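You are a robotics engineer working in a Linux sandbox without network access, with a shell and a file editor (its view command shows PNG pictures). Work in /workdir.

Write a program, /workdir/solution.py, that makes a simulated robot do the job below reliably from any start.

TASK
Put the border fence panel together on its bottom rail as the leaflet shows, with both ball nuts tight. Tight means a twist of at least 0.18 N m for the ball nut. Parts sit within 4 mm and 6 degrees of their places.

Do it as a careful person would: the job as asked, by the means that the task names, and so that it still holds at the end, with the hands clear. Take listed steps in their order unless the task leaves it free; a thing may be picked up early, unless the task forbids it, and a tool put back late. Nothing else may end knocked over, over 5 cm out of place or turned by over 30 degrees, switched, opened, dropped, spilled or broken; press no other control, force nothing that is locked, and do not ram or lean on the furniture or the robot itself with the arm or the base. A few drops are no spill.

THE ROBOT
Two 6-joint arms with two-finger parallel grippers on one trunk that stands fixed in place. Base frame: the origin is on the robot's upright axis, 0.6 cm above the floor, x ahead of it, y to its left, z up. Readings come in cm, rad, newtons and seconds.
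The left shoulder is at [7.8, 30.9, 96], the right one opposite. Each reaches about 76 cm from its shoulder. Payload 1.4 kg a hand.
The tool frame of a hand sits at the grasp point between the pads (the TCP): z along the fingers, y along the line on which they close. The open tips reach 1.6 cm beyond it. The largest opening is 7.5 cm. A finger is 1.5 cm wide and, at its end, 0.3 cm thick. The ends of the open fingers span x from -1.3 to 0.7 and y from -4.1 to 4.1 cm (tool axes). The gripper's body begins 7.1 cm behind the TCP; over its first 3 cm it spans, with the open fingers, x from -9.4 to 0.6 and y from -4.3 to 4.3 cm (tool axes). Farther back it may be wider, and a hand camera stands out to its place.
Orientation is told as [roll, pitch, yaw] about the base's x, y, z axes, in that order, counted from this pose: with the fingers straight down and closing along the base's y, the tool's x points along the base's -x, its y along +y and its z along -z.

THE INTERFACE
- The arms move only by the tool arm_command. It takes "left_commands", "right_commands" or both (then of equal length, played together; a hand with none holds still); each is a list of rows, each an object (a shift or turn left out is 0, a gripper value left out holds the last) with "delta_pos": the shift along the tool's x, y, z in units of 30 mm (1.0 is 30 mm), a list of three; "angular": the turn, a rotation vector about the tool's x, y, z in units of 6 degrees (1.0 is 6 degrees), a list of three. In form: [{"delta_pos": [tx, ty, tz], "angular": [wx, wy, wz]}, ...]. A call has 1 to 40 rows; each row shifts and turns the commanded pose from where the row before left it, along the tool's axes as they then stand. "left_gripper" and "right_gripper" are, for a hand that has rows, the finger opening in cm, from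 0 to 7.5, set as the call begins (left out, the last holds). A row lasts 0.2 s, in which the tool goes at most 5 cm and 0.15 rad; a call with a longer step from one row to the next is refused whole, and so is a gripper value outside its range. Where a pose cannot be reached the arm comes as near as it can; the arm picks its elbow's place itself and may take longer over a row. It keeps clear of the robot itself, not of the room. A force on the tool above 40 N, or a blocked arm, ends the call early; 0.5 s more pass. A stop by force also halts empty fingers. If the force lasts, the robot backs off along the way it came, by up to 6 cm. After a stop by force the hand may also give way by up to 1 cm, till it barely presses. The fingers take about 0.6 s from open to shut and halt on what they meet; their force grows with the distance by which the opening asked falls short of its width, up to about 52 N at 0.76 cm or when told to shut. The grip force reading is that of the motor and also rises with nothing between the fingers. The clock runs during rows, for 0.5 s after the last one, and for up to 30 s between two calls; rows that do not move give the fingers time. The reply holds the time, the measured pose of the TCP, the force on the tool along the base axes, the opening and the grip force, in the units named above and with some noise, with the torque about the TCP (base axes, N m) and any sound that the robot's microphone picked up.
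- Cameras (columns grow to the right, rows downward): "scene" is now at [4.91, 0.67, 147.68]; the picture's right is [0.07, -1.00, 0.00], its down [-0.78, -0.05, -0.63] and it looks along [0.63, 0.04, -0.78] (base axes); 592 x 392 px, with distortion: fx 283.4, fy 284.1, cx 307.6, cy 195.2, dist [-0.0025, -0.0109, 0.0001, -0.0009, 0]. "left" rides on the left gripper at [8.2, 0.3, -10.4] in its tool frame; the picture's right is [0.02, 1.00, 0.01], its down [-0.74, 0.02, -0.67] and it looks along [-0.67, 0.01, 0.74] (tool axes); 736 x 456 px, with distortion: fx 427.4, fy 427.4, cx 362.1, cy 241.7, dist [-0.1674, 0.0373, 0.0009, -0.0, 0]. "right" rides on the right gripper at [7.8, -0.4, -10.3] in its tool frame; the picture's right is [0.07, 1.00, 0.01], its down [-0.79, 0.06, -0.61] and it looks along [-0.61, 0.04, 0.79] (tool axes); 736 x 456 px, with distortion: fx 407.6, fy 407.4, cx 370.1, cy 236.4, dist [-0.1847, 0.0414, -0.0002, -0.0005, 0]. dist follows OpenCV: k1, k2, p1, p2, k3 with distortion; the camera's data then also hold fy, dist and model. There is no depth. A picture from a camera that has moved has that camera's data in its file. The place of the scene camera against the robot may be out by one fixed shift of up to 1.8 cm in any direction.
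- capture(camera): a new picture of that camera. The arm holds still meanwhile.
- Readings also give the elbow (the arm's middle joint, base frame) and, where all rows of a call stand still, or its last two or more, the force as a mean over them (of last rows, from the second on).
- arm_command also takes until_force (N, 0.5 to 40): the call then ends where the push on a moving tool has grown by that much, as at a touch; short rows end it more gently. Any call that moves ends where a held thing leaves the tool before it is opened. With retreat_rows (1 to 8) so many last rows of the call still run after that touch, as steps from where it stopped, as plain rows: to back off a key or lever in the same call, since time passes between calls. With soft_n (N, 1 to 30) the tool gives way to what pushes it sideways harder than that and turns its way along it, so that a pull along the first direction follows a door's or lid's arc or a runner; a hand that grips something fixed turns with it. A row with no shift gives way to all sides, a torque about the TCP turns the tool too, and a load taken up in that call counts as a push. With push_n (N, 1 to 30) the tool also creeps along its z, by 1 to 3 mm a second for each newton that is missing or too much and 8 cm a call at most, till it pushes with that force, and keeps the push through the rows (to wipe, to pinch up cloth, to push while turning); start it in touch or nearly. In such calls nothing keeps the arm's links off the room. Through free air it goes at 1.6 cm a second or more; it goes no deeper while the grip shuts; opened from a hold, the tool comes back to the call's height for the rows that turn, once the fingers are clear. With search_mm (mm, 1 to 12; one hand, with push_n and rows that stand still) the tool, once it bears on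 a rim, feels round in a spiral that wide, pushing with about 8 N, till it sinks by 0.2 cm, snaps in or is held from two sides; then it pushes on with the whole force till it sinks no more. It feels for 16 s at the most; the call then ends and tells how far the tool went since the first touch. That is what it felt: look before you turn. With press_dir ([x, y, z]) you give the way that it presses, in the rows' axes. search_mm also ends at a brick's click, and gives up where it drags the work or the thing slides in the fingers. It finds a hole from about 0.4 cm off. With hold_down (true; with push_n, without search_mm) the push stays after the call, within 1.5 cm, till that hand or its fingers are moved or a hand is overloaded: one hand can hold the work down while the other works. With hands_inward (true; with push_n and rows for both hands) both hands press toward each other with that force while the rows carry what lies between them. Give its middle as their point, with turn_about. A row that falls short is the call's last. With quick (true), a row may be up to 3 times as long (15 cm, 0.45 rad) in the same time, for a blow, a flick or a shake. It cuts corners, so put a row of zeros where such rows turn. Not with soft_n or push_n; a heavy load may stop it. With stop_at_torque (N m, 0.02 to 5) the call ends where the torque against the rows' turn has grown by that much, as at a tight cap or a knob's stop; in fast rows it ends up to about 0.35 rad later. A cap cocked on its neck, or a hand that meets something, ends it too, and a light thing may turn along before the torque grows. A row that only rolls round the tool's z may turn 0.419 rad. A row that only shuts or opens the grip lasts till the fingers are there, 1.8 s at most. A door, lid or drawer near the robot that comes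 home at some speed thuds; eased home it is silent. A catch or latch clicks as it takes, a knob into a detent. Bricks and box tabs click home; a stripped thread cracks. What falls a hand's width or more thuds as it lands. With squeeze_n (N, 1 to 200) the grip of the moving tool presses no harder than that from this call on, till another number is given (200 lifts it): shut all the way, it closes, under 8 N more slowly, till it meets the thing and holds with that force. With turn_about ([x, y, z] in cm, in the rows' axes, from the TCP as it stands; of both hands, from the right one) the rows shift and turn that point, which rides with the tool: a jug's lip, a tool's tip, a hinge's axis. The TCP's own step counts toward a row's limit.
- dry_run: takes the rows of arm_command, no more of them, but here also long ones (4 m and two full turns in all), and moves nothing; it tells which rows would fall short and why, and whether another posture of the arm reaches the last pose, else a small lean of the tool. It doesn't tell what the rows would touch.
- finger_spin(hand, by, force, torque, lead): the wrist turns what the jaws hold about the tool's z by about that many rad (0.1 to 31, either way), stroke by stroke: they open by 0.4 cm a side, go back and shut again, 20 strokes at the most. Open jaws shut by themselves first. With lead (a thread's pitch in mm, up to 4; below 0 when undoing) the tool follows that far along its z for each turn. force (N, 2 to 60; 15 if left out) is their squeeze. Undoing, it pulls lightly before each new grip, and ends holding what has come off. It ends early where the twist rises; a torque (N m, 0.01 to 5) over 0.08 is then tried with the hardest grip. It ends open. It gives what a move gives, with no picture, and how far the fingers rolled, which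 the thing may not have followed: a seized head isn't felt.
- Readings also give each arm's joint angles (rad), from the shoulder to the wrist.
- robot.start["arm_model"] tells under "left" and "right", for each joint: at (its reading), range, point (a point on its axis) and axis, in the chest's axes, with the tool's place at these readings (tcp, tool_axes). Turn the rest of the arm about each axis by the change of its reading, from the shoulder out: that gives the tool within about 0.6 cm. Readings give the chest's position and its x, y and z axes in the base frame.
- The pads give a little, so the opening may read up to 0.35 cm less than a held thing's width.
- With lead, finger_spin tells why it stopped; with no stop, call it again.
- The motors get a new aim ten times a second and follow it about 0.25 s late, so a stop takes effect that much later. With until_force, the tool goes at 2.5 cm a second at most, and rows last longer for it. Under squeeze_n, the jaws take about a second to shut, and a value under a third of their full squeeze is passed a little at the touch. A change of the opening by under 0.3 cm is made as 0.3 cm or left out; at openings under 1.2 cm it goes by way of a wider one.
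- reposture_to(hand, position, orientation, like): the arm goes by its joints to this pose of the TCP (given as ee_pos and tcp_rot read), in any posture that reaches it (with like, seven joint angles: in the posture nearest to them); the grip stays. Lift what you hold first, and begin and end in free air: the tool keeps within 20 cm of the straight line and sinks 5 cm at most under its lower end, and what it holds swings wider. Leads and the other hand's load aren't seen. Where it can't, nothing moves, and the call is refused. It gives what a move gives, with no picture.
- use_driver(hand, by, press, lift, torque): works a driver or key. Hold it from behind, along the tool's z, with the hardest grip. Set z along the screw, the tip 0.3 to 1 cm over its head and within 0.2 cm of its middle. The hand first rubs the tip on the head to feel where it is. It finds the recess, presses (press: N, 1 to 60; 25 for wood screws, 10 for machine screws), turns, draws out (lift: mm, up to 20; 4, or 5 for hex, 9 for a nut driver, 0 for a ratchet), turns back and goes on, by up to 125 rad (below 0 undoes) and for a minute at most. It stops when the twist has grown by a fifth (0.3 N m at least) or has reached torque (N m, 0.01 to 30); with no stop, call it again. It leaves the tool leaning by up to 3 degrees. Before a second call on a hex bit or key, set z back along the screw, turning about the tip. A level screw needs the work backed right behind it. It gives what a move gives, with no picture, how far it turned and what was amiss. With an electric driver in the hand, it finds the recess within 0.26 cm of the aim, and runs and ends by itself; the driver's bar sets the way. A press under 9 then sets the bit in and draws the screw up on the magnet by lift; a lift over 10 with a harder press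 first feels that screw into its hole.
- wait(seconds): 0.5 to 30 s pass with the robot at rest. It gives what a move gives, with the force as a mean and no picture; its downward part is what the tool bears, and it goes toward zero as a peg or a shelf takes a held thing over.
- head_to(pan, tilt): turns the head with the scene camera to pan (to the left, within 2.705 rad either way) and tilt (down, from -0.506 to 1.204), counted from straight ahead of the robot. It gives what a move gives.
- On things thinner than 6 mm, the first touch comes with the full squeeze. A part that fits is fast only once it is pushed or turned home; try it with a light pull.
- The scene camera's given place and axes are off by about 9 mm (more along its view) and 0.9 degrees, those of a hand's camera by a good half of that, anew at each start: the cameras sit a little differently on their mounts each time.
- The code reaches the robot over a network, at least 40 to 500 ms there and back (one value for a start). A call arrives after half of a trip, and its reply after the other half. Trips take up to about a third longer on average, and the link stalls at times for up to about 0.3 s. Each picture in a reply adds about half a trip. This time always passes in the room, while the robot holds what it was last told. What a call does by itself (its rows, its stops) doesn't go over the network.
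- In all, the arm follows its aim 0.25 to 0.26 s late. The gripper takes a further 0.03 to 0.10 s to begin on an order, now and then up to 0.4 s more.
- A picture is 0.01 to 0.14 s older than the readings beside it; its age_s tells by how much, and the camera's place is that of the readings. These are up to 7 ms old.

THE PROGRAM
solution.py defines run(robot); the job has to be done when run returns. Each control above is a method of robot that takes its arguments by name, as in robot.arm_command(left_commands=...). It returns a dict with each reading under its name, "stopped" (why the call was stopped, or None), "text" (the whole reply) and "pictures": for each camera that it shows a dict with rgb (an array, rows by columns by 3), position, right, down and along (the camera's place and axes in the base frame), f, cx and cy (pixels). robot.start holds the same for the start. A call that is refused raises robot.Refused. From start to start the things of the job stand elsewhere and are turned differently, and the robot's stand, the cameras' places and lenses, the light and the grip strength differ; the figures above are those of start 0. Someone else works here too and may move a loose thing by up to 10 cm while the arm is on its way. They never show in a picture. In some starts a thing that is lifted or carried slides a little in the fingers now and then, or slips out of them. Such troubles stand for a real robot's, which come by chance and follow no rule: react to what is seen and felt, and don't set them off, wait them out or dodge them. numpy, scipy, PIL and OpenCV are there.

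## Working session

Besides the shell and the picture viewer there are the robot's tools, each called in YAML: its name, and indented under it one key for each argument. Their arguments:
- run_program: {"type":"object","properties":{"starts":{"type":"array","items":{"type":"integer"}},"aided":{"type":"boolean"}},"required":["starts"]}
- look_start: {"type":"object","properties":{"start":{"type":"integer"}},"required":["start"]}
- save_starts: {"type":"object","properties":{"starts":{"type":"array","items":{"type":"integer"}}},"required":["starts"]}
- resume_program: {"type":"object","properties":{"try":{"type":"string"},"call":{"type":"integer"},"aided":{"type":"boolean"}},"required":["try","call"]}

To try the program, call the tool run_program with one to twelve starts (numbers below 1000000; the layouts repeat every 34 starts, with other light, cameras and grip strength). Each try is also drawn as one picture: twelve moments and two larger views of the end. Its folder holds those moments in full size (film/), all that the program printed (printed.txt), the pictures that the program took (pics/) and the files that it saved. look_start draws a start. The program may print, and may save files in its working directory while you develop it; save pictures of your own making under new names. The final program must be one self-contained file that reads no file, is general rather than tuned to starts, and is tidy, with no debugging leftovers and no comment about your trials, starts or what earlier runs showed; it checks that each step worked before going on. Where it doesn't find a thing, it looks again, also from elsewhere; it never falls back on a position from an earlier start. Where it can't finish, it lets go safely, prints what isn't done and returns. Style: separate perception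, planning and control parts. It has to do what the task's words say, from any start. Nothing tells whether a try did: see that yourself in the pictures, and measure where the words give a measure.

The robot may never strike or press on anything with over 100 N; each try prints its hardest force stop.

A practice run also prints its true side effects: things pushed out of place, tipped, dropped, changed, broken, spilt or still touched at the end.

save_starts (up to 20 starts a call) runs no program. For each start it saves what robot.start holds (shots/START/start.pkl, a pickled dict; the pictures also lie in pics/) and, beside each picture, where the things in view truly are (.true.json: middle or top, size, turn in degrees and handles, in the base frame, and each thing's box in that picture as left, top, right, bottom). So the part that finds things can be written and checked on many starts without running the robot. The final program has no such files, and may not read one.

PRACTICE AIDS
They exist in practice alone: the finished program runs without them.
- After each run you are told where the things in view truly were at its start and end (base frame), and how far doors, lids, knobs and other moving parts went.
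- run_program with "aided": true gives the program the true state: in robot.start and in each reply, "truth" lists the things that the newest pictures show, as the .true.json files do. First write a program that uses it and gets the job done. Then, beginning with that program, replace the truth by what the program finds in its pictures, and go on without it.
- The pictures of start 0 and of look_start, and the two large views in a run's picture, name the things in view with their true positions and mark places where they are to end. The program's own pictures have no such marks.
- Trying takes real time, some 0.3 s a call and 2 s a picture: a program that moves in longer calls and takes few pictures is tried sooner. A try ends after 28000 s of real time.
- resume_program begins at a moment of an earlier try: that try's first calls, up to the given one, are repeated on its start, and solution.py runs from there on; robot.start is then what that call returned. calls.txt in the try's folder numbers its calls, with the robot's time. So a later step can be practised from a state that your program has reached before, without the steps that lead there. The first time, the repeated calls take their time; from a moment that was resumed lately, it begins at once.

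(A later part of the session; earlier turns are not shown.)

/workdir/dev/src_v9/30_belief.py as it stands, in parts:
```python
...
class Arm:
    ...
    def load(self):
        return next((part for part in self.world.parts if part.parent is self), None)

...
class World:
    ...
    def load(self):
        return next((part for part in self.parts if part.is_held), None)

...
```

```bash
cd /workdir/dev; sed -n 1,306p src/52_moves.py
```

```text
# =============================================================================
# Planning: grasps, and moves from one place to another
# =============================================================================

TILTS = np.arange(-50, 101, 6) * DEG
FINGERTIP = 1.62
EASY_MOVE, HARD_GRASP = 3.0, 6.0
STROKE_STEP, STROKE_OPENING = 0.135, 5.2
RAKE_GAP, RAKE_OPENINGS = 0.5, (0, 1.3)
TIPS_UPRIGHT = 44 * DEG
FIRST_TURNS = -np.arange(0, 1.21, 0.1)
HAND_BULGES = np.array([(9.2, 0, -11.5), (-8.0, 0, -7.1), (-4.4, 0, -18)])

# Where a part may be gripped: x and z on the part, and the drawback of that spot.
GRIP_SPOTS = {
    SHOE: [(0, 0.6, 0)],
    PLAIN: [(0, 18.2, 0.2), (0, 16.5, 0.1), (0, 14.0, 0), (0, 10.5, 0)],
    TWISTED: [(0, 20.2, 0.2), (0, 18.5, 0.1), (0, 16.8, 0)],
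    POST: [(0, 14.8, 0.1), (0, 13.0, 0), (0, 10.5, 0)],
    TOP_RAIL: [(x, z, (x / 4) ** 2 + 2 * (z > 1)) for x in (0, -1, 1, -2, 2, -4, 4, -6, 6) for z in (0.4, 1.5)],
    NUT: [(0, BALL_HEIGHT, 0)],
    FINIAL: [(0, 1.2, 0), (0, 4.1, 2.5)],
}


@dataclass(eq=False)
class Seat:
    """Where the leaflet wants a part: along the bottom rail, with its foot this high over the bench.
    It comes straight down from a rise above that."""
    kind: Kind
    x: float
    z: float
    rise: float

    def stations(self, world):
        """The top rail's holes leave it room to go on aslant, which is easier to reach."""
        slants = np.array([0, 3, -3, 5, -5, 7, -7] if self.kind is TOP_RAIL else [0]) * DEG
        return [Station(world.on_rail(self.x, self.z) @ turn(Z, yaw) @ turn(X, slant), self.rise, self, 130 * slant ** 2)
                for yaw in np.arange(0, 6.28, self.kind.period) for slant in slants]

    def height_of(self, part):
        return apply(inverse(part.world.on_rail(self.x, self.z)), part.point())[Z]

    def misfit(self, part):
        """How far a part is off this seat, as a share of what will do. A nut sits higher and rocks till it is tight."""
        place = inverse(part.world.on_rail(self.x, self.z)) @ part.pose
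        yaw = wrap(heading(place), self.kind.period) * (self.kind is not NUT)
        is_slack = self.kind is NUT and not part.is_tight
        play, rise, slant = (1.2, 1.5, 12) if is_slack else (0.3 + 0.03 * max(self.z - RAIL_TOP, 0), 0.3, 5)
        return max(norm(place[:2, 3]) / play, abs(place[2, 3]) / rise, lean(place) / (slant * DEG), abs(yaw) / (8 * DEG))


PICKETS = list(zip((PLAIN, TWISTED, TWISTED, PLAIN), PICKET_PLACES))
SHORT_FIRST = sorted(PICKETS, key=lambda picket: picket[0] is TWISTED)
LEAFLET_STEPS = [
    [Seat(SHOE, x, RAIL_TOP, 3) for x in PICKET_PLACES],
    [Seat(kind, x, HOLE_FLOOR, 7) for kind, x in SHORT_FIRST],
    [Seat(POST, x, HOLE_FLOOR, 6) for x in POST_PLACES],
    [Seat(TOP_RAIL, 0, HOLE_FLOOR + POST_SHOULDER, 7.5)],
    [Seat(NUT, x, HOLE_FLOOR + POST_SHOULDER + TOP_RAIL_THICKNESS, 4) for x in POST_PLACES],
    [Seat(FINIAL, x, HOLE_FLOOR + kind.shape.extent[2] - SOCKET_DEPTH, 4) for kind, x in SHORT_FIRST],
]


@dataclass
class Station:
    """A pose of a part, how far the part moves straight up or down there, and the seat that this is, if any."""
    pose: np.ndarray
    rise: float
    seat: Seat = None
    drawback: float = 0.0


@dataclass
class Holds:
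    """Tool poses in a part's axes, their drawbacks, and how wide the fingers open for them."""
    poses: np.ndarray
    drawbacks: np.ndarray
    opening: float


@dataclass
class Move:
    """One pick and place, or one shove along the bench. The hold is the tool's pose in the part's axes.
    The part is bound for one of the seats, now or by further moves; with none it is only put aside."""
    part: Part
    arm: Arm
    hold: np.ndarray
    opening: float
    target: Station
    cost: float
    seats: tuple = ()
    is_shove: bool = False


def cheapest(moves):
    return min((move for move in moves if move and np.isfinite(move.cost)), key=lambda move: move.cost, default=None)


def lift_of(kind):
    return 5.0 if kind in BARS else 3.5


def lowest_bulge(tools):
    """The height of the lowest of the hand's camera, body and wrist."""
    return (tools[..., Z, :3] @ HAND_BULGES.T + tools[..., Z, 3:]).min(axis=-1)


def spine_of(kind):
    """Points along a part's longest axis."""
    extent = kind.shape.extent
    return kind.shape.centre + np.outer(np.linspace(-0.5, 0.5, 30), extent * np.eye(3)[extent.argmax()])


def holds_across(world, kind, place, closings):
    """Tool poses in the axes of a part that has this pose, with the fingers closing in these directions."""
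    holds, drawbacks = [np.zeros((0, 4, 4))], [np.zeros(0)]
    for closing, (x, z, drawback) in itertools.product(closings, GRIP_SPOTS[kind]):
        along_axis = abs(closing @ place[:3, 2])
        if max(abs(closing[2]), along_axis) < 0.6:
            spot = apply(place, np.array([x, 0, z]) * world.size)
            fingertips = spot + np.outer((-1, 0, 1), closing) * (kind.width / 2 + 1) * (kind in (NUT, FINIAL))
            height = spot[2] - (place[2, 3] if kind is SHOE and lean(place) < 0.6 else world.support(fingertips).max())
            depth = np.clip(FINGERTIP + 0.25 - height, 0.4, 1.3)
            lift = np.maximum((FINGERTIP - depth) * np.cos(TILTS) + 0.45 * np.abs(np.sin(TILTS)) + 0.2 - height, 0)
            front = unit(np.cross(UP, closing))
            upright = pose(np.c_[front, closing, np.cross(front, closing)], spot)
            holds.append(inverse(place) @ shift(z=lift) @ upright @ turn(Y, -TILTS) @ shift(z=-depth))
            drawbacks.append(drawback + 3 * along_axis + 0.1 * (TILTS - 0.5) ** 2)
    holds, drawbacks = np.concatenate(holds), np.concatenate(drawbacks)
    x, _, z = np.moveaxis((inverse(holds)[:, None] @ shift(*spine_of(kind).T * world.size))[..., :3, 3], -1, 0)
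    is_clear = ~((z < np.where(x < 2, PALM + 0.6, PALM - 2 * (kind is TOP_RAIL))) & (x > -11) & (x < 11)).any(axis=1)
    return holds[is_clear], drawbacks[is_clear]


def possible_holds(world, kind, place):
    """By the faces with the fingers wide or narrow and, for small things, also over the corners."""
    width, around = kind.width * world.size, turn(Z, np.arange(24) * 15 * DEG)[:, :3, 1]
    level = apply(turn(Z, np.arctan2(place[1, 2], place[0, 2])), around)
    poses, drawbacks = holds_across(world, kind, place, level if kind is NUT else around[::6] @ place[:3, :3].T)
    if kind is TOP_RAIL:
        poses, drawbacks = (each[np.abs(poses[:, 0, 1]) < 0.5] for each in (poses, drawbacks))
    holds = [Holds(poses, drawbacks, width + 1.6), Holds(poses, drawbacks + 0.6, width + 0.9)]
    if kind in (SHOE, FINIAL):
        poses, drawbacks = holds_across(world, kind, place, np.delete(around, np.s_[::6], 0) @ place[:3, :3].T)
        holds.append(Holds(poses, drawbacks + 1.5, 1.33 * width + 0.9))
    return holds


def jostled(kind, holds, times=40):
    """Many holds that are a little off these, for parts that are hard to get at."""
    poses, drawbacks = np.repeat(holds.poses, times, axis=0), np.repeat(holds.drawbacks, times)
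    shares = np.random.default_rng().uniform(-1, 1, (6, len(poses)))
    (x, y, z), angles = shares[:3] * [[0.35], [0.25], [0.15]], shares[3:] * (0.4 if kind is NUT else 0.12)
    swings = turn(X, angles[X]) @ turn(Y, angles[Y]) @ turn(Z, angles[Z])
    drawbacks = drawbacks + 0.7 + 0.4 * norm(shares.T) ** 2
    return Holds(poses @ shift(x, y, z + 0.8) @ swings @ shift(z=-0.8), drawbacks, holds.opening)


def low_attitudes(world, part, count=700):
    """Tool poses, about the fingertips, in which some hand can reach down to a part without touching the bench."""
    yaws, tilts, rolls = np.random.default_rng().uniform((-np.pi, -0.7, -1.5), (np.pi, 1.2, 1.5), (80 * count, 3)).T
    attitudes = tool_axes(yaws, tilts) @ turn(Z, rolls) @ shift(z=-FINGERTIP)
    attitudes = attitudes[lowest_bulge(attitudes) > 1]
    room = np.max([arm.joint_room(arm.solve(shift(*part.centre) @ attitudes)) for arm in world.arms.values()], axis=0)
    return attitudes[room > 0][:count]


def rakes(part, way, opening, attitudes):
    """Holds that set the fingertips down close behind a part, to shove it this way.
    They should meet it low down and on a broad front."""
    course = pose(np.c_[way, np.cross(UP, way), UP], np.r_[part.centre[:2], part.world.support(part.centre)])
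    asides, heights = np.random.default_rng().uniform((-0.6, 0.35), (0.6, 1), (len(attitudes), 2)).T
    tools = shift(0, asides, heights) @ pose(course[:3, :3].T) @ attitudes
    sections = np.linspace(FINGER_SECTIONS[3:-1], FINGER_SECTIONS[4:], 6).reshape(-1, 5)
    fingers = np.array([(x, side * (opening / 2 + y), z) for z, back, front, inner, outer in sections
                        for x in np.linspace(back, front, 4) for y in (inner, outer) for side in (1, -1)])
    tools[:, Z, 3] += heights - (tools[:, Z, :3] @ fingers.T + tools[:, Z, 3:]).min(axis=1)
    ahead, aside, high = np.moveaxis(tools[:, :3, :3] @ fingers.T + tools[:, :3, 3:], 1, 0)
    skin = apply(inverse(course) @ part.pose, np.linspace(*part.shape.ends.swapaxes(0, 1), 6).reshape(-1, 3) * part.size)
    levels = np.arange(0, 7, 0.1)
    rear = (skin[:, X] + 6 * np.maximum(np.abs(skin[:, Z] - levels[:, None]) - 0.1, 0)).min(axis=1)
    overlaps = np.where(np.abs(aside) < 1.8, ahead - np.interp(high, levels, rear), -9)
    touching = np.where(overlaps > overlaps.max(axis=1, keepdims=True) - 0.2, aside, np.nan)
    flank = np.minimum(np.nanmax(touching, axis=1), -np.nanmin(touching, axis=1))
    drawbacks = 4 * np.maximum(0.8 - flank, 0) + np.maximum(overlaps.max(axis=1) + rear.min() - 0.6, 0) + 2 * heights - 0.7
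    poses = inverse(part.pose) @ course @ shift(x=-overlaps.max(axis=1) - RAKE_GAP) @ tools
    return Holds(poses[drawbacks < 5], drawbacks[drawbacks < 5], opening)


def standoff(kind, tools):
    """The poses from which the open hand comes to these grasps, and to which it withdraws."""
    if kind in BARS:
        return tools @ shift(z=-4.5)
    return shift(z=2.5 if kind is FINIAL else 1.5) @ tools @ shift(z=-3.0)


def swung(tool, point, axis, angles):
    """The tool pose turned by each of the angles about an axis through a point."""
    swings = np.array([from_twist(np.r_[0, 0, 0, angle * axis]) for angle in angles])
    return shift(*point) @ swings @ shift(*-point) @ tool


def spiral(tool, point, radius, swing):
    """Tool poses that spiral out from this one and back, swinging about the upright through a point."""
    rows = np.arange(1, 25)
    growth = np.minimum(rows / 17, (rows[-1] - rows) / 5).clip(0, 1)
    offsets = shift(radius * growth * np.cos(1.0 * rows), radius * growth * np.sin(1.0 * rows))
    return offsets @ swung(tool, point, UP, swing * growth * np.sin(0.6 * rows))


def corner_first(tool, point, diagonal):
    """Tool poses that dip one corner of a blunt foot into its hole, slide it home and set it upright."""
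    rows = np.arange(20)
    along = np.interp(rows, (4, 10), (-0.4, 0.05))
    height = np.interp(rows, (0, 4, 12, 19), (0.7, 0, 0, -0.4))
    tilt = np.interp(rows, (10, 17), (0.13, 0))
    return shift(*(np.outer(diagonal, along) + np.outer(UP, height))) @ swung(tool, point, np.cross(UP, diagonal), tilt)


@dataclass
class Stroke:
    """Tool poses against the middle of a ball nut that swing clockwise about its stud, and one to come in by."""
    arm: Arm
    tools: np.ndarray
    entry: np.ndarray
    merit: float


def plan_stroke(world, nut):
    """The longest stroke, preferably with the fingers pointing down, or None."""
    strokes, yaws = [], -np.arange(0, 10, STROKE_STEP)
    for arm in world.arms.values():
        room = Room(world, arm, [nut], partner=False)
        for tilt in np.arange(-20, 90, 6) * DEG:
            tools = tool_axes(yaws, tilt) @ shift(z=-0.5)
            joints = arm.solve(shift(*nut.point(z=BALL_HEIGHT)) @ np.array([tools, standoff(NUT, tools)]))
            good = (arm.joint_room(joints) > 0.05) & (np.abs(joints[..., 4]) < 1.15)
            if good.any():
                good[good] = room.ease(joints[good], STROKE_OPENING) > 0.9
            for first, last in np.flatnonzero(np.diff(np.r_[0, good[0], 0])).reshape(-1, 2):
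                entries = tools[first:last][good[1, first:last]]
                if len(entries):
                    strokes.append(Stroke(arm, tools[first:last], entries[len(entries) // 2], (last - first) * (2 - tilt)))
    return max(strokes, key=lambda stroke: stroke.merit, default=None)


class MovePlanner:
    """Chooses the arm, the grasp and, where one move will not do, a stopover for a part.
    A held part is never quite where it was planned to be in the fingers, and is given some slack."""

    def __init__(self, world, part, without=(), filled=()):
        self.world, self.part, self.kind, self.slack = world, part, part.kind, 0.3 * part.is_held
        self.rooms = {arm: Room(world, arm, [part, *without], False, filled) for arm in world.arms.values()}
        if part.is_held:
            self.grasps = [(part.parent, Holds(inverse(part.local)[None], np.zeros(1), part.parent.opening + 1.2))]
        else:
            here, choices = [Station(part.pose, lift_of(part.kind))], possible_holds(world, part.kind, part.pose)
            self.grasps = self.grasps_at(here, choices)
            if self.grasp_cost > EASY_MOVE and part.kind in SMALL_KINDS:
                self.grasps += self.grasps_at(here, [jostled(part.kind, holds) for holds in choices[1:]])

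    @property
    def grasp_cost(self):
        return min((holds.drawbacks[0] for _, holds in self.grasps), default=np.inf)

    def costs(self, arm, stations, holds, rough=False):
        """How awkward it is to work at each station (rows) with each hold; rough leaves out the obstacles."""
        places = shift(z=self.slack) @ np.array([station.pose for station in stations])[:, None]
        tools = places @ holds.poses
        away, above = standoff(self.kind, tools), shift(z=[[station.rise - 2 * self.slack] for station in stations]) @ tools
        keys = [tools, away, above] + ([] if rough else [(tools + away) / 2, (tools + above) / 2])
        if self.kind is NUT and stations[0].seat:
            keys += [places @ turn(Z, swing) @ holds.poses for swing in FIRST_TURNS[:0:-6 if rough else -2]]
        joints = arm.solve(np.stack(keys, axis=2))
        room = arm.joint_room(joints).min(axis=2) * (lowest_bulge(tools) > self.world.bench + 2.3)
        costs = np.where(room > 0.015, 2 * np.maximum(1 - room / 0.2, 0) ** 2, np.inf)
        costs += np.nan_to_num(0.5 * joints[..., 0, 4] ** 4) + holds.drawbacks + [[station.drawback] for station in stations]
        for key in range(0 if rough else len(keys)):
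            alive = np.isfinite(costs)
            if alive.any():
                ease = self.rooms[arm].ease(joints[alive, key], holds.opening)
                costs[alive] += np.where(ease > 0.3, 3 * np.maximum(1 - ease / 1.3, 0) ** 2, np.inf)
        return costs

    def grasps_at(self, stations, choices):
        """Pairs of an arm and the holds that it can use at one of the stations, with that cost in their drawbacks."""
        grasps, random = [], np.random.default_rng()
        for arm, holds in itertools.product(self.rooms, choices if stations else []):
            costs = self.costs(arm, stations, holds).min(axis=0) + random.uniform(0, self.part.setbacks, len(holds.poses))
            usable = np.argsort(costs)[:min(np.isfinite(costs).sum(), 120)]
            if len(usable):
                grasps.append((arm, Holds(holds.poses[usable], costs[usable], holds.opening)))
        return grasps

    def best_move(self, grasps, targets):
        best = None
        for arm, holds in sorted(grasps, key=lambda grasp: grasp[1].drawbacks[0]):
            if not best or holds.drawbacks[0] < best.cost:
                costs = self.costs(arm, targets, holds)
                target, hold = np.unravel_index(costs.argmin(), costs.shape)
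                best = cheapest([best, Move(self.part, arm, holds.poses[hold], holds.opening, targets[target], costs.min())])
        return best
```

```bash
cd /workdir/dev; sed -n 321,422p src/52_moves.py; sed -n 1,154p src/55_views.py
```

```text
        spots = random.choice(spots[is_near & (free[tuple(spots[:, :2].T.astype(int))] > 1.5)], 25 * count)
        places = shift(*spots.T) @ turn(Z, random.uniform(-np.pi, np.pi, len(spots))) @ kind.resting(leaning, world.size)
        spins = random.normal(spin(self.part.pose), 0.4 / (np.sin(lean(self.part.pose)) + 0.01), len(spots))
        places = places @ turn(Z, spins - wrap(spins, kind.period))
        spheres = cargo_spheres(kind, world.size, np.eye(4))
        cells = np.round(places[:, :2, :3] @ spheres[:, :3].T + places[:, :2, 3:]).astype(int)
        gaps = (free[cells[:, 0], cells[:, 1]] - spheres[:, 3]).min(axis=1)
        if kind in BARS:
            gaps = np.minimum(gaps, np.abs(apply(inverse(world.rail.pose), spots)[:, 0]) - 22)
        chosen = np.flatnonzero(gaps > np.clip(gaps.max() - 1, 0.5, margin))[:count]
        headroom = room.box_distances(spots[chosen] + 12 * UP).min(axis=0)
        cramped = 0.5 * np.maximum(11 - headroom, 0)
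        for other in world.parts:
            if kind in BARS and other.is_loose and other is not self.part:
                cramped += 0.5 * np.maximum(14 + 12 * (other.kind is SHOE) - norm((spots[chosen] - other.centre)[:, :2]), 0)
        return [Station(place, 3.0) for place in places[chosen]], cramped

    def leanings(self):
        """How the part may be let go: upright, lying again, propped as it is or, if a shoe, so that it tips upright."""
        now, lying = lean(self.part.pose), list(self.kind.leans)
        if self.kind is SHOE:
            return [0] + [TIPS_UPRIGHT / 2, TIPS_UPRIGHT, *lying[int(now > 100 * DEG):]] * bool(now > TIPS_UPRIGHT)
        is_propped = self.kind in (NUT, FINIAL) and now > 0.7 and abs(now - lying[0]) > 0.1
        return [0] + lying * bool(self.part.is_held or now > 0.5) + [now] * bool(is_propped)

    def onward_grasps(self, place, targets):
        """The grasps that take the part on from a pose like this: to a target or, if a shoe lies, nearer to upright."""
        holds = possible_holds(self.world, self.kind, place)[0]
        if self.kind is not SHOE or lean(place) < TIPS_UPRIGHT:
            return self.grasps_at(targets, [holds])
        nearer = SHOE.resting(SHOE.leans[1] if lean(place) > 3 else TIPS_UPRIGHT, self.world.size)
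        usable = lowest_bulge(nearer @ holds.poses) > 2.3
        holds = Holds(holds.poses[usable], holds.drawbacks[usable] + 2 * lean(place) ** 2 / np.pi, holds.opening)
        return [(arm, holds) for arm in self.rooms if usable.any()]

    def by_stopover(self, targets):
        """The first of two moves that bring the part to one of the targets, with the cost of both."""
        moves, kind, size = [], self.kind, self.world.size
        for leaning in self.leanings():
            stopovers, cramped = self.stopovers(leaning)
            if not stopovers or moves and cheapest(moves).cost < 2:
                continue
            rests = [Station(kind.settled(each.pose @ turn(Z, -spin(each.pose)), size), each.rise) for each in stopovers]
            onward, dead_end = self.onward_grasps(rests[0].pose, targets), 15 * bool(targets) + 5 * leaning
            rough = cramped + self.rough_costs(self.grasps, stopovers) + self.rough_costs(onward, rests).clip(max=dead_end)
            for rank, index in enumerate(np.argsort(rough)[:min(np.isfinite(rough).sum(), 40)]):
                move = self.best_move(self.grasps, [stopovers[index]])
                if move:
                    second, tipping = self.best_move(onward, [rests[index]]), abs(leaning - lean(rests[0].pose))
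                    move.cost += 1 + tipping + 0.3 * cramped[index] + (min(second.cost, dead_end) if second else dead_end)
                    moves.append(move)
                if moves and cheapest(moves).cost < 1 + 0.3 * rank:
                    break
        return cheapest(moves)

    def slides(self, way):
        """Stations to which the part can slide this way, touching nothing and crossing no board's edge."""
        world, room = self.world, Room(self.world, None, [self.part], partner=False)
        steps = np.outer(np.arange(19), way)
        points = np.r_[self.part.centre[:2], world.support(self.part.centre) + 1.3] + steps
        to_edges = world.inside_boards(points) * np.sign(world.inside_boards(points[0]))
        to_things = room.box_distances(points)[~room.is_flat].min(axis=0)
        gaps = np.minimum([to_things, to_edges, world.inside_bench(points) / 2], 2.0)
        is_free = np.logical_and.accumulate((gaps > gaps[:, :1] - 0.15).all(axis=0))
        return [Station(shift(*step) @ self.part.pose, 2.0) for step in steps[3::3][is_free[3::3]]]

    def shoves(self, way, attitudes):
        """Moves that shove the part this way, with the cost of the grasp that is to follow."""
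        ends, choices = self.slides(way), possible_holds(self.world, self.kind, self.part.pose)[1:]
        starts = [Station(self.part.pose, 2.0)] * bool(ends)
        grasps = self.grasps_at(starts, (rakes(self.part, way, opening, attitudes) for opening in RAKE_OPENINGS))
        for end in ends:
            grasps = [(arm, holds) for arm, holds in self.worst_on_way(grasps, end, way) if len(holds.poses)]
            onward = sum(np.exp(-holds.drawbacks).sum() for _, holds in self.grasps_at([end] * bool(grasps), choices))
            for arm, holds in grasps if onward else []:
                cost = holds.drawbacks[0] + 0.15 * norm(end.pose[:3, 3] - self.part.point()) + 6 - np.log(onward)
                yield Move(self.part, arm, holds.poses[0], holds.opening, end, cost, is_shove=True)
            if onward > 10:
                return

    def worst_on_way(self, grasps, end, way):
        """The grasps, costed and sorted anew for the last stretch of a slide."""
        stretch = [Station(shift(*-back * way) @ end.pose, end.rise) for back in (-2 * RAKE_GAP, 0.5)]
        for arm, holds in grasps:
            costs = self.costs(arm, stretch, Holds(holds.poses, 0, holds.opening)).max(axis=0)
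            costs = np.maximum(holds.drawbacks, 0.5 * holds.drawbacks + costs)
            usable = np.argsort(costs)[:np.isfinite(costs).sum()]
            yield arm, Holds(holds.poses[usable], costs[usable], holds.opening)

    def by_shoving(self):
        """A move that slides a shoe or a nut to where the fingers can get round it."""
        if self.kind not in (SHOE, NUT) or self.grasp_cost < HARD_GRASP:
            return None
        ways = turn(Z, np.arange(24) * 15 * DEG + heading(self.world.of_kind(RACK)[0].pose))[:, :3, X]
        attitudes = low_attitudes(self.world, self.part)
        return cheapest(move for way in ways if len(attitudes) for move in self.shoves(way, attitudes))

    def plan(self, targets, direct_only=False):
        direct = self.best_move(self.grasps, targets) if targets else None
        if direct_only or (direct and direct.cost < EASY_MOVE):
            return direct
        return cheapest([direct, self.grasps and self.by_stopover(targets), self.by_shoving()])


# =============================================================================
# Planning: where to look from
# =============================================================================

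@dataclass
class Mate:
    """A point on a carried part, and the point on another part that it has to meet."""
    part: Part
    point: tuple
    base: Part
    base_point: tuple

    @property
    def here(self):
        return self.part.point(*self.point)

    @property
    def there(self):
        return self.base.point(*self.base_point)

    @property
    def doubt(self):
        """How ill known the sideways gap between the two points is."""
        covariance = self.part.world.doubt(self.part, self.base, self.here)
        return np.sqrt(np.linalg.eigvalsh(covariance[:2, :2])[-1])


def stages_of(world, part, seat, place):
    """The groups of mates that a part meets, one after the other, on its way down to this pose."""
    def tops(*kinds):
        bases = [base for base in world.of_kind(*kinds) if base.seat and (seat.kind is TOP_RAIL or base.seat.x == seat.x)]
        return [Mate(part, (round(place[:3, 0] @ world.rail.pose[:3, 0]) * (base.seat.x - seat.x), 0, 0),
                     base, (0, 0, base.shape.extent[2])) for base in bases]

    into_rail = [Mate(part, (0, 0, 0), world.rail, (seat.x, 0, RAIL_TOP))]
    stages = {SHOE: [into_rail], PLAIN: [tops(SHOE), into_rail], TWISTED: [tops(SHOE), into_rail], POST: [into_rail],
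              TOP_RAIL: [tops(TWISTED), tops(PLAIN), tops(POST)], NUT: [tops(POST)], FINIAL: [tops(PLAIN, TWISTED)]}
    return [mates for mates in stages[seat.kind] if mates]


def view_points(world, arm, target, distances, count=40, bearing=None):
    """Free joint angles, the handiest first, at which the arm's camera looks past its fingers at a point."""
    random, tries, room = np.random.default_rng(), 6000, Room(world, arm)
    if world.other(arm).load:
        room.add_arm(world.other(arm), lowered=5)
    rays = unit(np.c_[random.uniform(-0.55, 0.55, tries), random.uniform(-0.36, -0.05, tries), np.ones(tries)])
    in_camera = rays * random.uniform(*distances, (tries, 1))
    fingers = Screen([(inverse(arm.camera.local), hand_shape(FULL_OPENING).slabs, 1.0)])
    in_tool = apply(arm.camera.local, in_camera[~fingers.hides(in_camera)])
    yaws, tilts, rolls = random.uniform((-2.6, -0.5, -0.3), (2.6, 1.3, 0.3), (len(in_tool), 3)).T
    tools = shift(*target) @ tool_axes(yaws, tilts) @ turn(Z, rolls) @ shift(*-in_tool.T)
    joints, to_eyes = arm.solve(tools), (tools @ arm.camera.local)[:, :3, 3] - target
    usable = (arm.joint_room(joints) > 0.08) & (np.abs(joints[:, 4]) < 1.15)
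    if bearing is not None:
        usable &= bearing(unit(to_eyes))
    usable[usable] = room.gaps(tools[usable, :3, 3], 3.0) > TRAVEL_MARGIN
    usable[usable] = ~world.screen(shift(*target), None, [arm, *world.parts]).hides(to_eyes[usable])
    joints = joints[usable][:5 * count]
    if len(joints):
        joints = joints[room.ease(joints, FULL_OPENING, travelling=True) > 1.05][:count]
    return joints[np.argsort(norm((joints - arm.joints) * JOINT_LEVERS))]


def sight(world, arm, joints, part, about):
    """Information that a picture would give on a part's twist, in world axes about a point."""
    eye = arm.links(joints)[6] @ arm.camera.local
    seen = inverse(eye) @ part.pose
    information = OutlineFitter(arm.lens, part.shape, seen, world.size, np.eye(7),
                                world.screen(eye, arm, [part])).promise()
    information = np.linalg.solve(np.eye(6) + information @ fit_floor(seen, part.shape)[:6, :6], information)
    carry = adjoint(inverse(part.pose) @ shift(*about))
    return carry.T @ information @ carry


def views_of_mate(world, arm, mate):
    """Joint angles from which a picture tells much about a mate's gap, the best first."""
    rows = adjoint(shift(*-mate.here) @ mate.part.pose) @ world.relative_rows(mate.part, mate.base)
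    known = np.linalg.inv(rows @ world.covariance @ rows.T + np.diag(np.square([0.05] * 3 + [0.001] * 3)))
    steady = np.diag(1 / np.square([0.2] * 3 + [0.004] * 3))

    def drawback(joints):
        of_part, of_base = (sight(world, arm, joints, each, mate.here) for each in (mate.part, mate.base))
        gained = of_part - of_part @ np.linalg.solve(of_part + of_base + steady, of_part)
        doubt = np.sqrt(np.trace(np.linalg.inv(known + gained)[:2, :2]))
        return doubt * (1 + 0.002 * norm((joints - arm.joints) * JOINT_LEVERS))

    target = (mate.here + mate.there) / 2
    return sorted(view_points(world, arm, target, (16, 40), bearing=lambda way: way[:, 2] > 0.15), key=drawback)


def views_of_part(world, arm, part, distances, bearing=None):
    """Joint angles from which the arm's camera sees a part, the best first."""

    def drawback(joints):
        seen = np.trace(sight(world, arm, joints, part, part.centre)[:3, :3])
        return -np.sqrt(seen) / (1 + 0.004 * norm((joints - arm.joints) * JOINT_LEVERS))

    return sorted(view_points(world, arm, part.centre, distances, 20, bearing), key=drawback)


class Search:
    """Chooses views that show the suspects, and the spots of the bench that no hand has looked at.
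    Beside the rack's empty holes a picket may stand, hidden from the head; such spots count only if seen at full height."""

    def __init__(self, world, scene, clue=None):
        self.world, self.spots = world, bench_grid(world, 2.5) + UP
        self.spots = self.spots[world.inside_bench(self.spots) > 1]
        self.spots = self.spots[Room(world, None, world.suspects, False).gaps(self.spots + 0.5 * UP, 1.2, 1) > 0]
        self.weights = np.where(world.in_view(scene, world.head.pose, None, self.spots), 0.05, 1.0)
        middle, reach = (world.rail.centre, 40) if clue is None else (clue, 18)
        self.weights *= np.exp(-0.5 * (norm((self.spots - middle)[:, :2]) / reach) ** 2)
        self.weights *= apply(inverse(world.rail.pose), self.spots)[:, 1] < 28
        row = [world.of_kind(RACK)[0].point(x, RACK_DEPTH + y, 16) for x in RACK_PICKETS for y in (-3, 3)]
        self.is_tall = np.arange(len(self.spots) + len(row)) >= len(self.spots)
        self.spots, self.weights = np.r_[self.spots, row], np.r_[self.weights, [15.0] * len(row)]
        self.urgency = {}

    def _shown(self, arm, eye):
        upward = np.outer(self.is_tall, UP)
        feet, tops = (self.world.in_view(arm.lens, eye, arm, self.spots + rise * upward) for rise in (-11, 5))
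        return feet & tops & (norm(self.spots - eye[:3, 3]) < CLOSE_VIEW - 3)

    def _merit(self, arm, joints):
        world, eye = self.world, arm.links(joints)[6] @ arm.camera.local
        merit = self.weights @ self._shown(arm, eye)
        for part, urgency in self.urgency.items():
            way = eye[:3, 3] - part.centre
            nearness = np.clip((CLOSE_VIEW - norm(way)) / 10, 0, 1)
            if nearness and (part.certainty == SUSPECT or unit(way) @ part.first_bearing < NEW_SIDE - 0.01):
                merit += urgency * nearness * world.share_in_view(arm.lens, eye, arm, part) ** 3
        return merit / (1 + 0.002 * norm((joints - arm.joints) * JOINT_LEVERS))

    def next_views(self):
        """An arm and its view points, the best first, for the place that is most in need of a look."""
        self.urgency = {part: self.urgency.get(part, 30.0) for part in self.world.unsure}
        self.weights[self.is_tall] *= self.world.missing(PLAIN, TWISTED) > 0
        for picket in self.world.of_kind(PLAIN, TWISTED):
            self.weights[self.is_tall & (norm((self.spots - picket.centre)[:, :2]) < 4.5)] *= picket.certainty < SURE
        nearby = cdist(self.spots, self.spots) < 8
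        best = (nearby @ self.weights).argmax()
        suspect = max(self.urgency, key=self.urgency.get, default=None)
        target = suspect.centre if suspect and self.urgency[suspect] > nearby[best] @ self.weights else self.spots[best]
        arm = self.world.nearest_arm(target)
        views = view_points(self.world, arm, target, (20, 38), 30, lambda way: way[:, 2] > 0.45)
        views = sorted(views, key=lambda joints: -self._merit(arm, joints))
        self.weights[norm(self.spots - target) < 8] *= 0.5
        for part in self.urgency:
            self.urgency[part] *= 0.5 if norm(part.centre - target) < 1 else 1
        return arm, views

    def note_view(self, arm):
        self.weights[self._shown(arm, arm.camera.pose)] *= 0.15
```

```bash
cd /workdir/dev; sed -n 25,62p src/30_belief.py; sed -n 287,346p src/30_belief.py; grep -n has_seen_pickets src/*; grep -E "pic " ../runs/056_start110/log.txt | awk '$4>=44 && $4<=66' | cut -c1-150; OMP_NUM_THREADS=1 python3 - <<'E'
from k3 import *
w,a,pic,r=load('056_start110',52)
print([t for t in r['truth'] if t['tilt']>20])
E
```

```text
class Frame:
    """An uncertain pose, in the world or riding on another frame."""

    def __init__(self, world, local, spread, parent=None):
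        self.world, self.local, self.parent = world, local, parent
        self.slot = world.allot(self, spread)

    @property
    def pose(self):
        return self.local if self.parent is None else self.parent.pose @ self.local

    def sensitivity(self):
        """This frame's twist for a unit error of each unknown of the filter."""
        if self.parent is None:
            rows = np.zeros((6, len(self.world.covariance)))
        else:
            rows = adjoint(inverse(self.local)) @ self.parent.sensitivity()
        rows[:, self.slot] += np.eye(6)
        return rows

    def correct(self, change):
        self.local = self.local @ from_twist(change)

    def loosen(self, spread, about=None):
        """Admits an unseen move, given as spreads in the axes of the world pose 'about'."""
        carry = np.eye(6) if about is None else adjoint(inverse(self.pose) @ about)
        self.world.covariance[self.slot, self.slot] += (carry * np.square(spread)) @ carry.T

    def ride_on(self, parent):
        place, rows = self.pose, self.sensitivity()
        self.parent, self.local = parent, place
        if parent is not None:
            self.local = inverse(parent.pose) @ place
            rows -= adjoint(inverse(self.local)) @ parent.sensitivity()
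        change = np.eye(len(self.world.covariance))
        change[self.slot] = rows
        self.world.covariance = change @ self.world.covariance @ change.T

class World:
    """All that is known about where things are, with one joint covariance."""
    has_seen_pickets = False

    def __init__(self):
        self.covariance = np.zeros((0, 0))
        self.members, self.parts, self.hunches, self.cloth = [], [], [], np.zeros((0, 3))
        self.arms, self.head, self.rail, self.front, self.clue = {}, None, None, None, None
        self.kit = KitSize(self)
        self.table = Frame(self, shift(z=USUAL_BENCH_HEIGHT), [0, 0, 1.5, 0.002, 0.002, 0])

    @property
    def size(self):
        return self.kit.value

    @property
    def bench(self):
        return self.table.pose[2, 3]

    def size_of(self, kind):
        return 1.0 if kind is LEAFLET else self.size

    def allot(self, member, spread):
        start = len(self.covariance)
        self.covariance = np.pad(self.covariance, (0, len(spread)))
        self.covariance[start:, start:] = np.diag(np.square(spread))
        self.members.append(member)
        return slice(start, start + len(spread))

    def forget(self, part):
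        self.parts.remove(part)
        self.members.remove(part)
        self.covariance = np.delete(np.delete(self.covariance, part.slot, 0), part.slot, 1)
        for member in self.members:
            if member.slot.start > part.slot.start:
                member.slot = slice(member.slot.start - 6, member.slot.stop - 6)

    @property
    def load(self):
        return next((part for part in self.parts if part.is_held), None)

    def other(self, arm):
        return next(each for each in self.arms.values() if each is not arm)

    def nearest_arm(self, point):
        return min(self.arms.values(), key=lambda arm: norm(arm.foot.pose[:3, 3] - point))

    def of_kind(self, *kinds):
        return [part for part in self.parts if part.kind in kinds]

    def missing(self, *kinds):
        return max(0, sum(kind.count for kind in kinds) - sum(part.certainty == SURE for part in self.of_kind(*kinds)))

    @property
    def unsure(self):
        return [part for part in self.parts if part.certainty < SURE]

    @property
    def suspects(self):
        return [part for part in self.parts if part.certainty == SUSPECT]
src/30_belief.py:88:            self.world.has_seen_pickets |= not self.world.missing(PLAIN, TWISTED)
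src/30_belief.py:289:    has_seen_pickets = False
src/50_plan.py:35:        if arm and not world.has_seen_pickets:
[155 381] pic 44 right d0.08/0.17 bo:0.94/4 sh:0.73/1 !pu:0.84/46 fi:0.70/1
[167 392] pic 45 left d0.14/0.27 bo:0.93/1 sh:0.83/1 pu:0.91/5 fi:0.85/3 sh:0.97/2 nu:0.88/1 sh:0.72/4
[168 392] pic 46 scene  !bo:0.79/3 !ba:0.84/0 !bo:0.91/8 !pu:0.86/5 !po:0.84/1 !tw:0.69/1 !fi:0.83/1 !fi:0.98/0 !fi:0.88/1 !nu:0.95/0 !tw:0.60/0 !pl:0
[171 402] pic 47 left d0.05/0.20 pl:0.88/9 po:0.73/7 pl:0.83/3 tw:0.90/6 tw:0.86/3
[179 412] pic 48 left d0.07/0.20 pl:0.96/1 pl:0.86/3 tw:0.87/3 tw:0.78/6
[185 426] pic 49 scene  !bo:0.88/4 !ba:0.80/2 !bo:0.94/9 !pu:0.87/7 !po:0.91/1 !pl:0.98/1 !tw:0.92/2 !fi:0.81/1 !fi:0.86/0 !fi:0.87/1 !nu:0.95/1 !po:0
[187 433] pic 50 scene  !bo:0.86/7 !ba:0.84/2 !bo:0.94/9 !pu:0.88/7 !po:0.93/1 !pl:0.98/1 !tw:0.94/2 !fi:0.81/1 !fi:0.86/0 !fi:0.88/1 !nu:0.95/1 !po:0
[190 442] pic 51 left d0.19/0.17 bo:0.89/2 !ba:0.69/6 po:0.85/0 tw:0.80/2 po:0.82/0
[193 452] pic 52 left d0.18/0.25 bo:0.79/10 ba:0.93/1 pl:0.80/0 sh:0.88/24 sh:0.77/3
[196 462] pic 53 left d0.05/0.16 bo:0.89/2 pu:0.90/8 fi:0.78/2 !fi:0.71/10 sh:0.93/9
[199 474] pic 54 left d0.02/0.15 bo:0.88/5 pu:1.00/1
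[202 487] pic 55 left d0.24/0.35 bo:0.87/5 sh:0.76/1 sh:0.74/2 sh:0.95/8 sh:0.75/2
[205 502] pic 56 left d0.05/0.15 bo:0.91/3 !ba:0.74/18 pl:0.81/2 !tw:0.71/16 !tw:0.67/5
[208 515] pic 57 left d0.05/0.16 bo:0.86/1
[211 523] pic 58 left d0.08/0.13 bo:0.89/4 pl:0.80/6 tw:0.79/3 sh:0.92/8 sh:0.84/10
[214 534] pic 59 left d0.32/0.20 bo:0.98/4 pu:0.91/8 fi:0.87/11 nu:0.95/1
[217 544] pic 60 left d0.11/0.14 bo:0.85/2 ba:0.85/1 pl:0.87/1
[220 556] pic 61 left d0.04/0.13 bo:0.85/3 ba:0.80/16 po:0.84/2 pl:0.72/2 tw:0.86/3 po:0.69/1 tw:0.83/1
[223 566] pic 62 right d0.09/0.17 bo:0.91/10 sh:0.86/3 sh:0.83/11 !sh:0.69/5 sh:0.80/1
[226 577] pic 63 left d0.03/0.14 pl:0.86/1 !tw:0.63/3 po:0.73/9 tw:0.82/1
[234 592] pic 64 left d0.04/0.13 pl:0.98/2 tw:0.85/6 tw:0.86/3
[237 600] pic 65 left d0.00/0.13 pl:0.93/0
[240 606] pic 66 right d0.06/0.20 bo:0.91/3 sh:0.68/1 pl:0.70/2 !sh:0.53/1
[{'name': 'plain picket', 'centre': [42.4, 42.7, 79.2], 'size': [1.2, 1.2, 20.3], 'yaw': 95.0, 'tilt': 90, 'foot_top_z': [78.6, 79.9]}]
```

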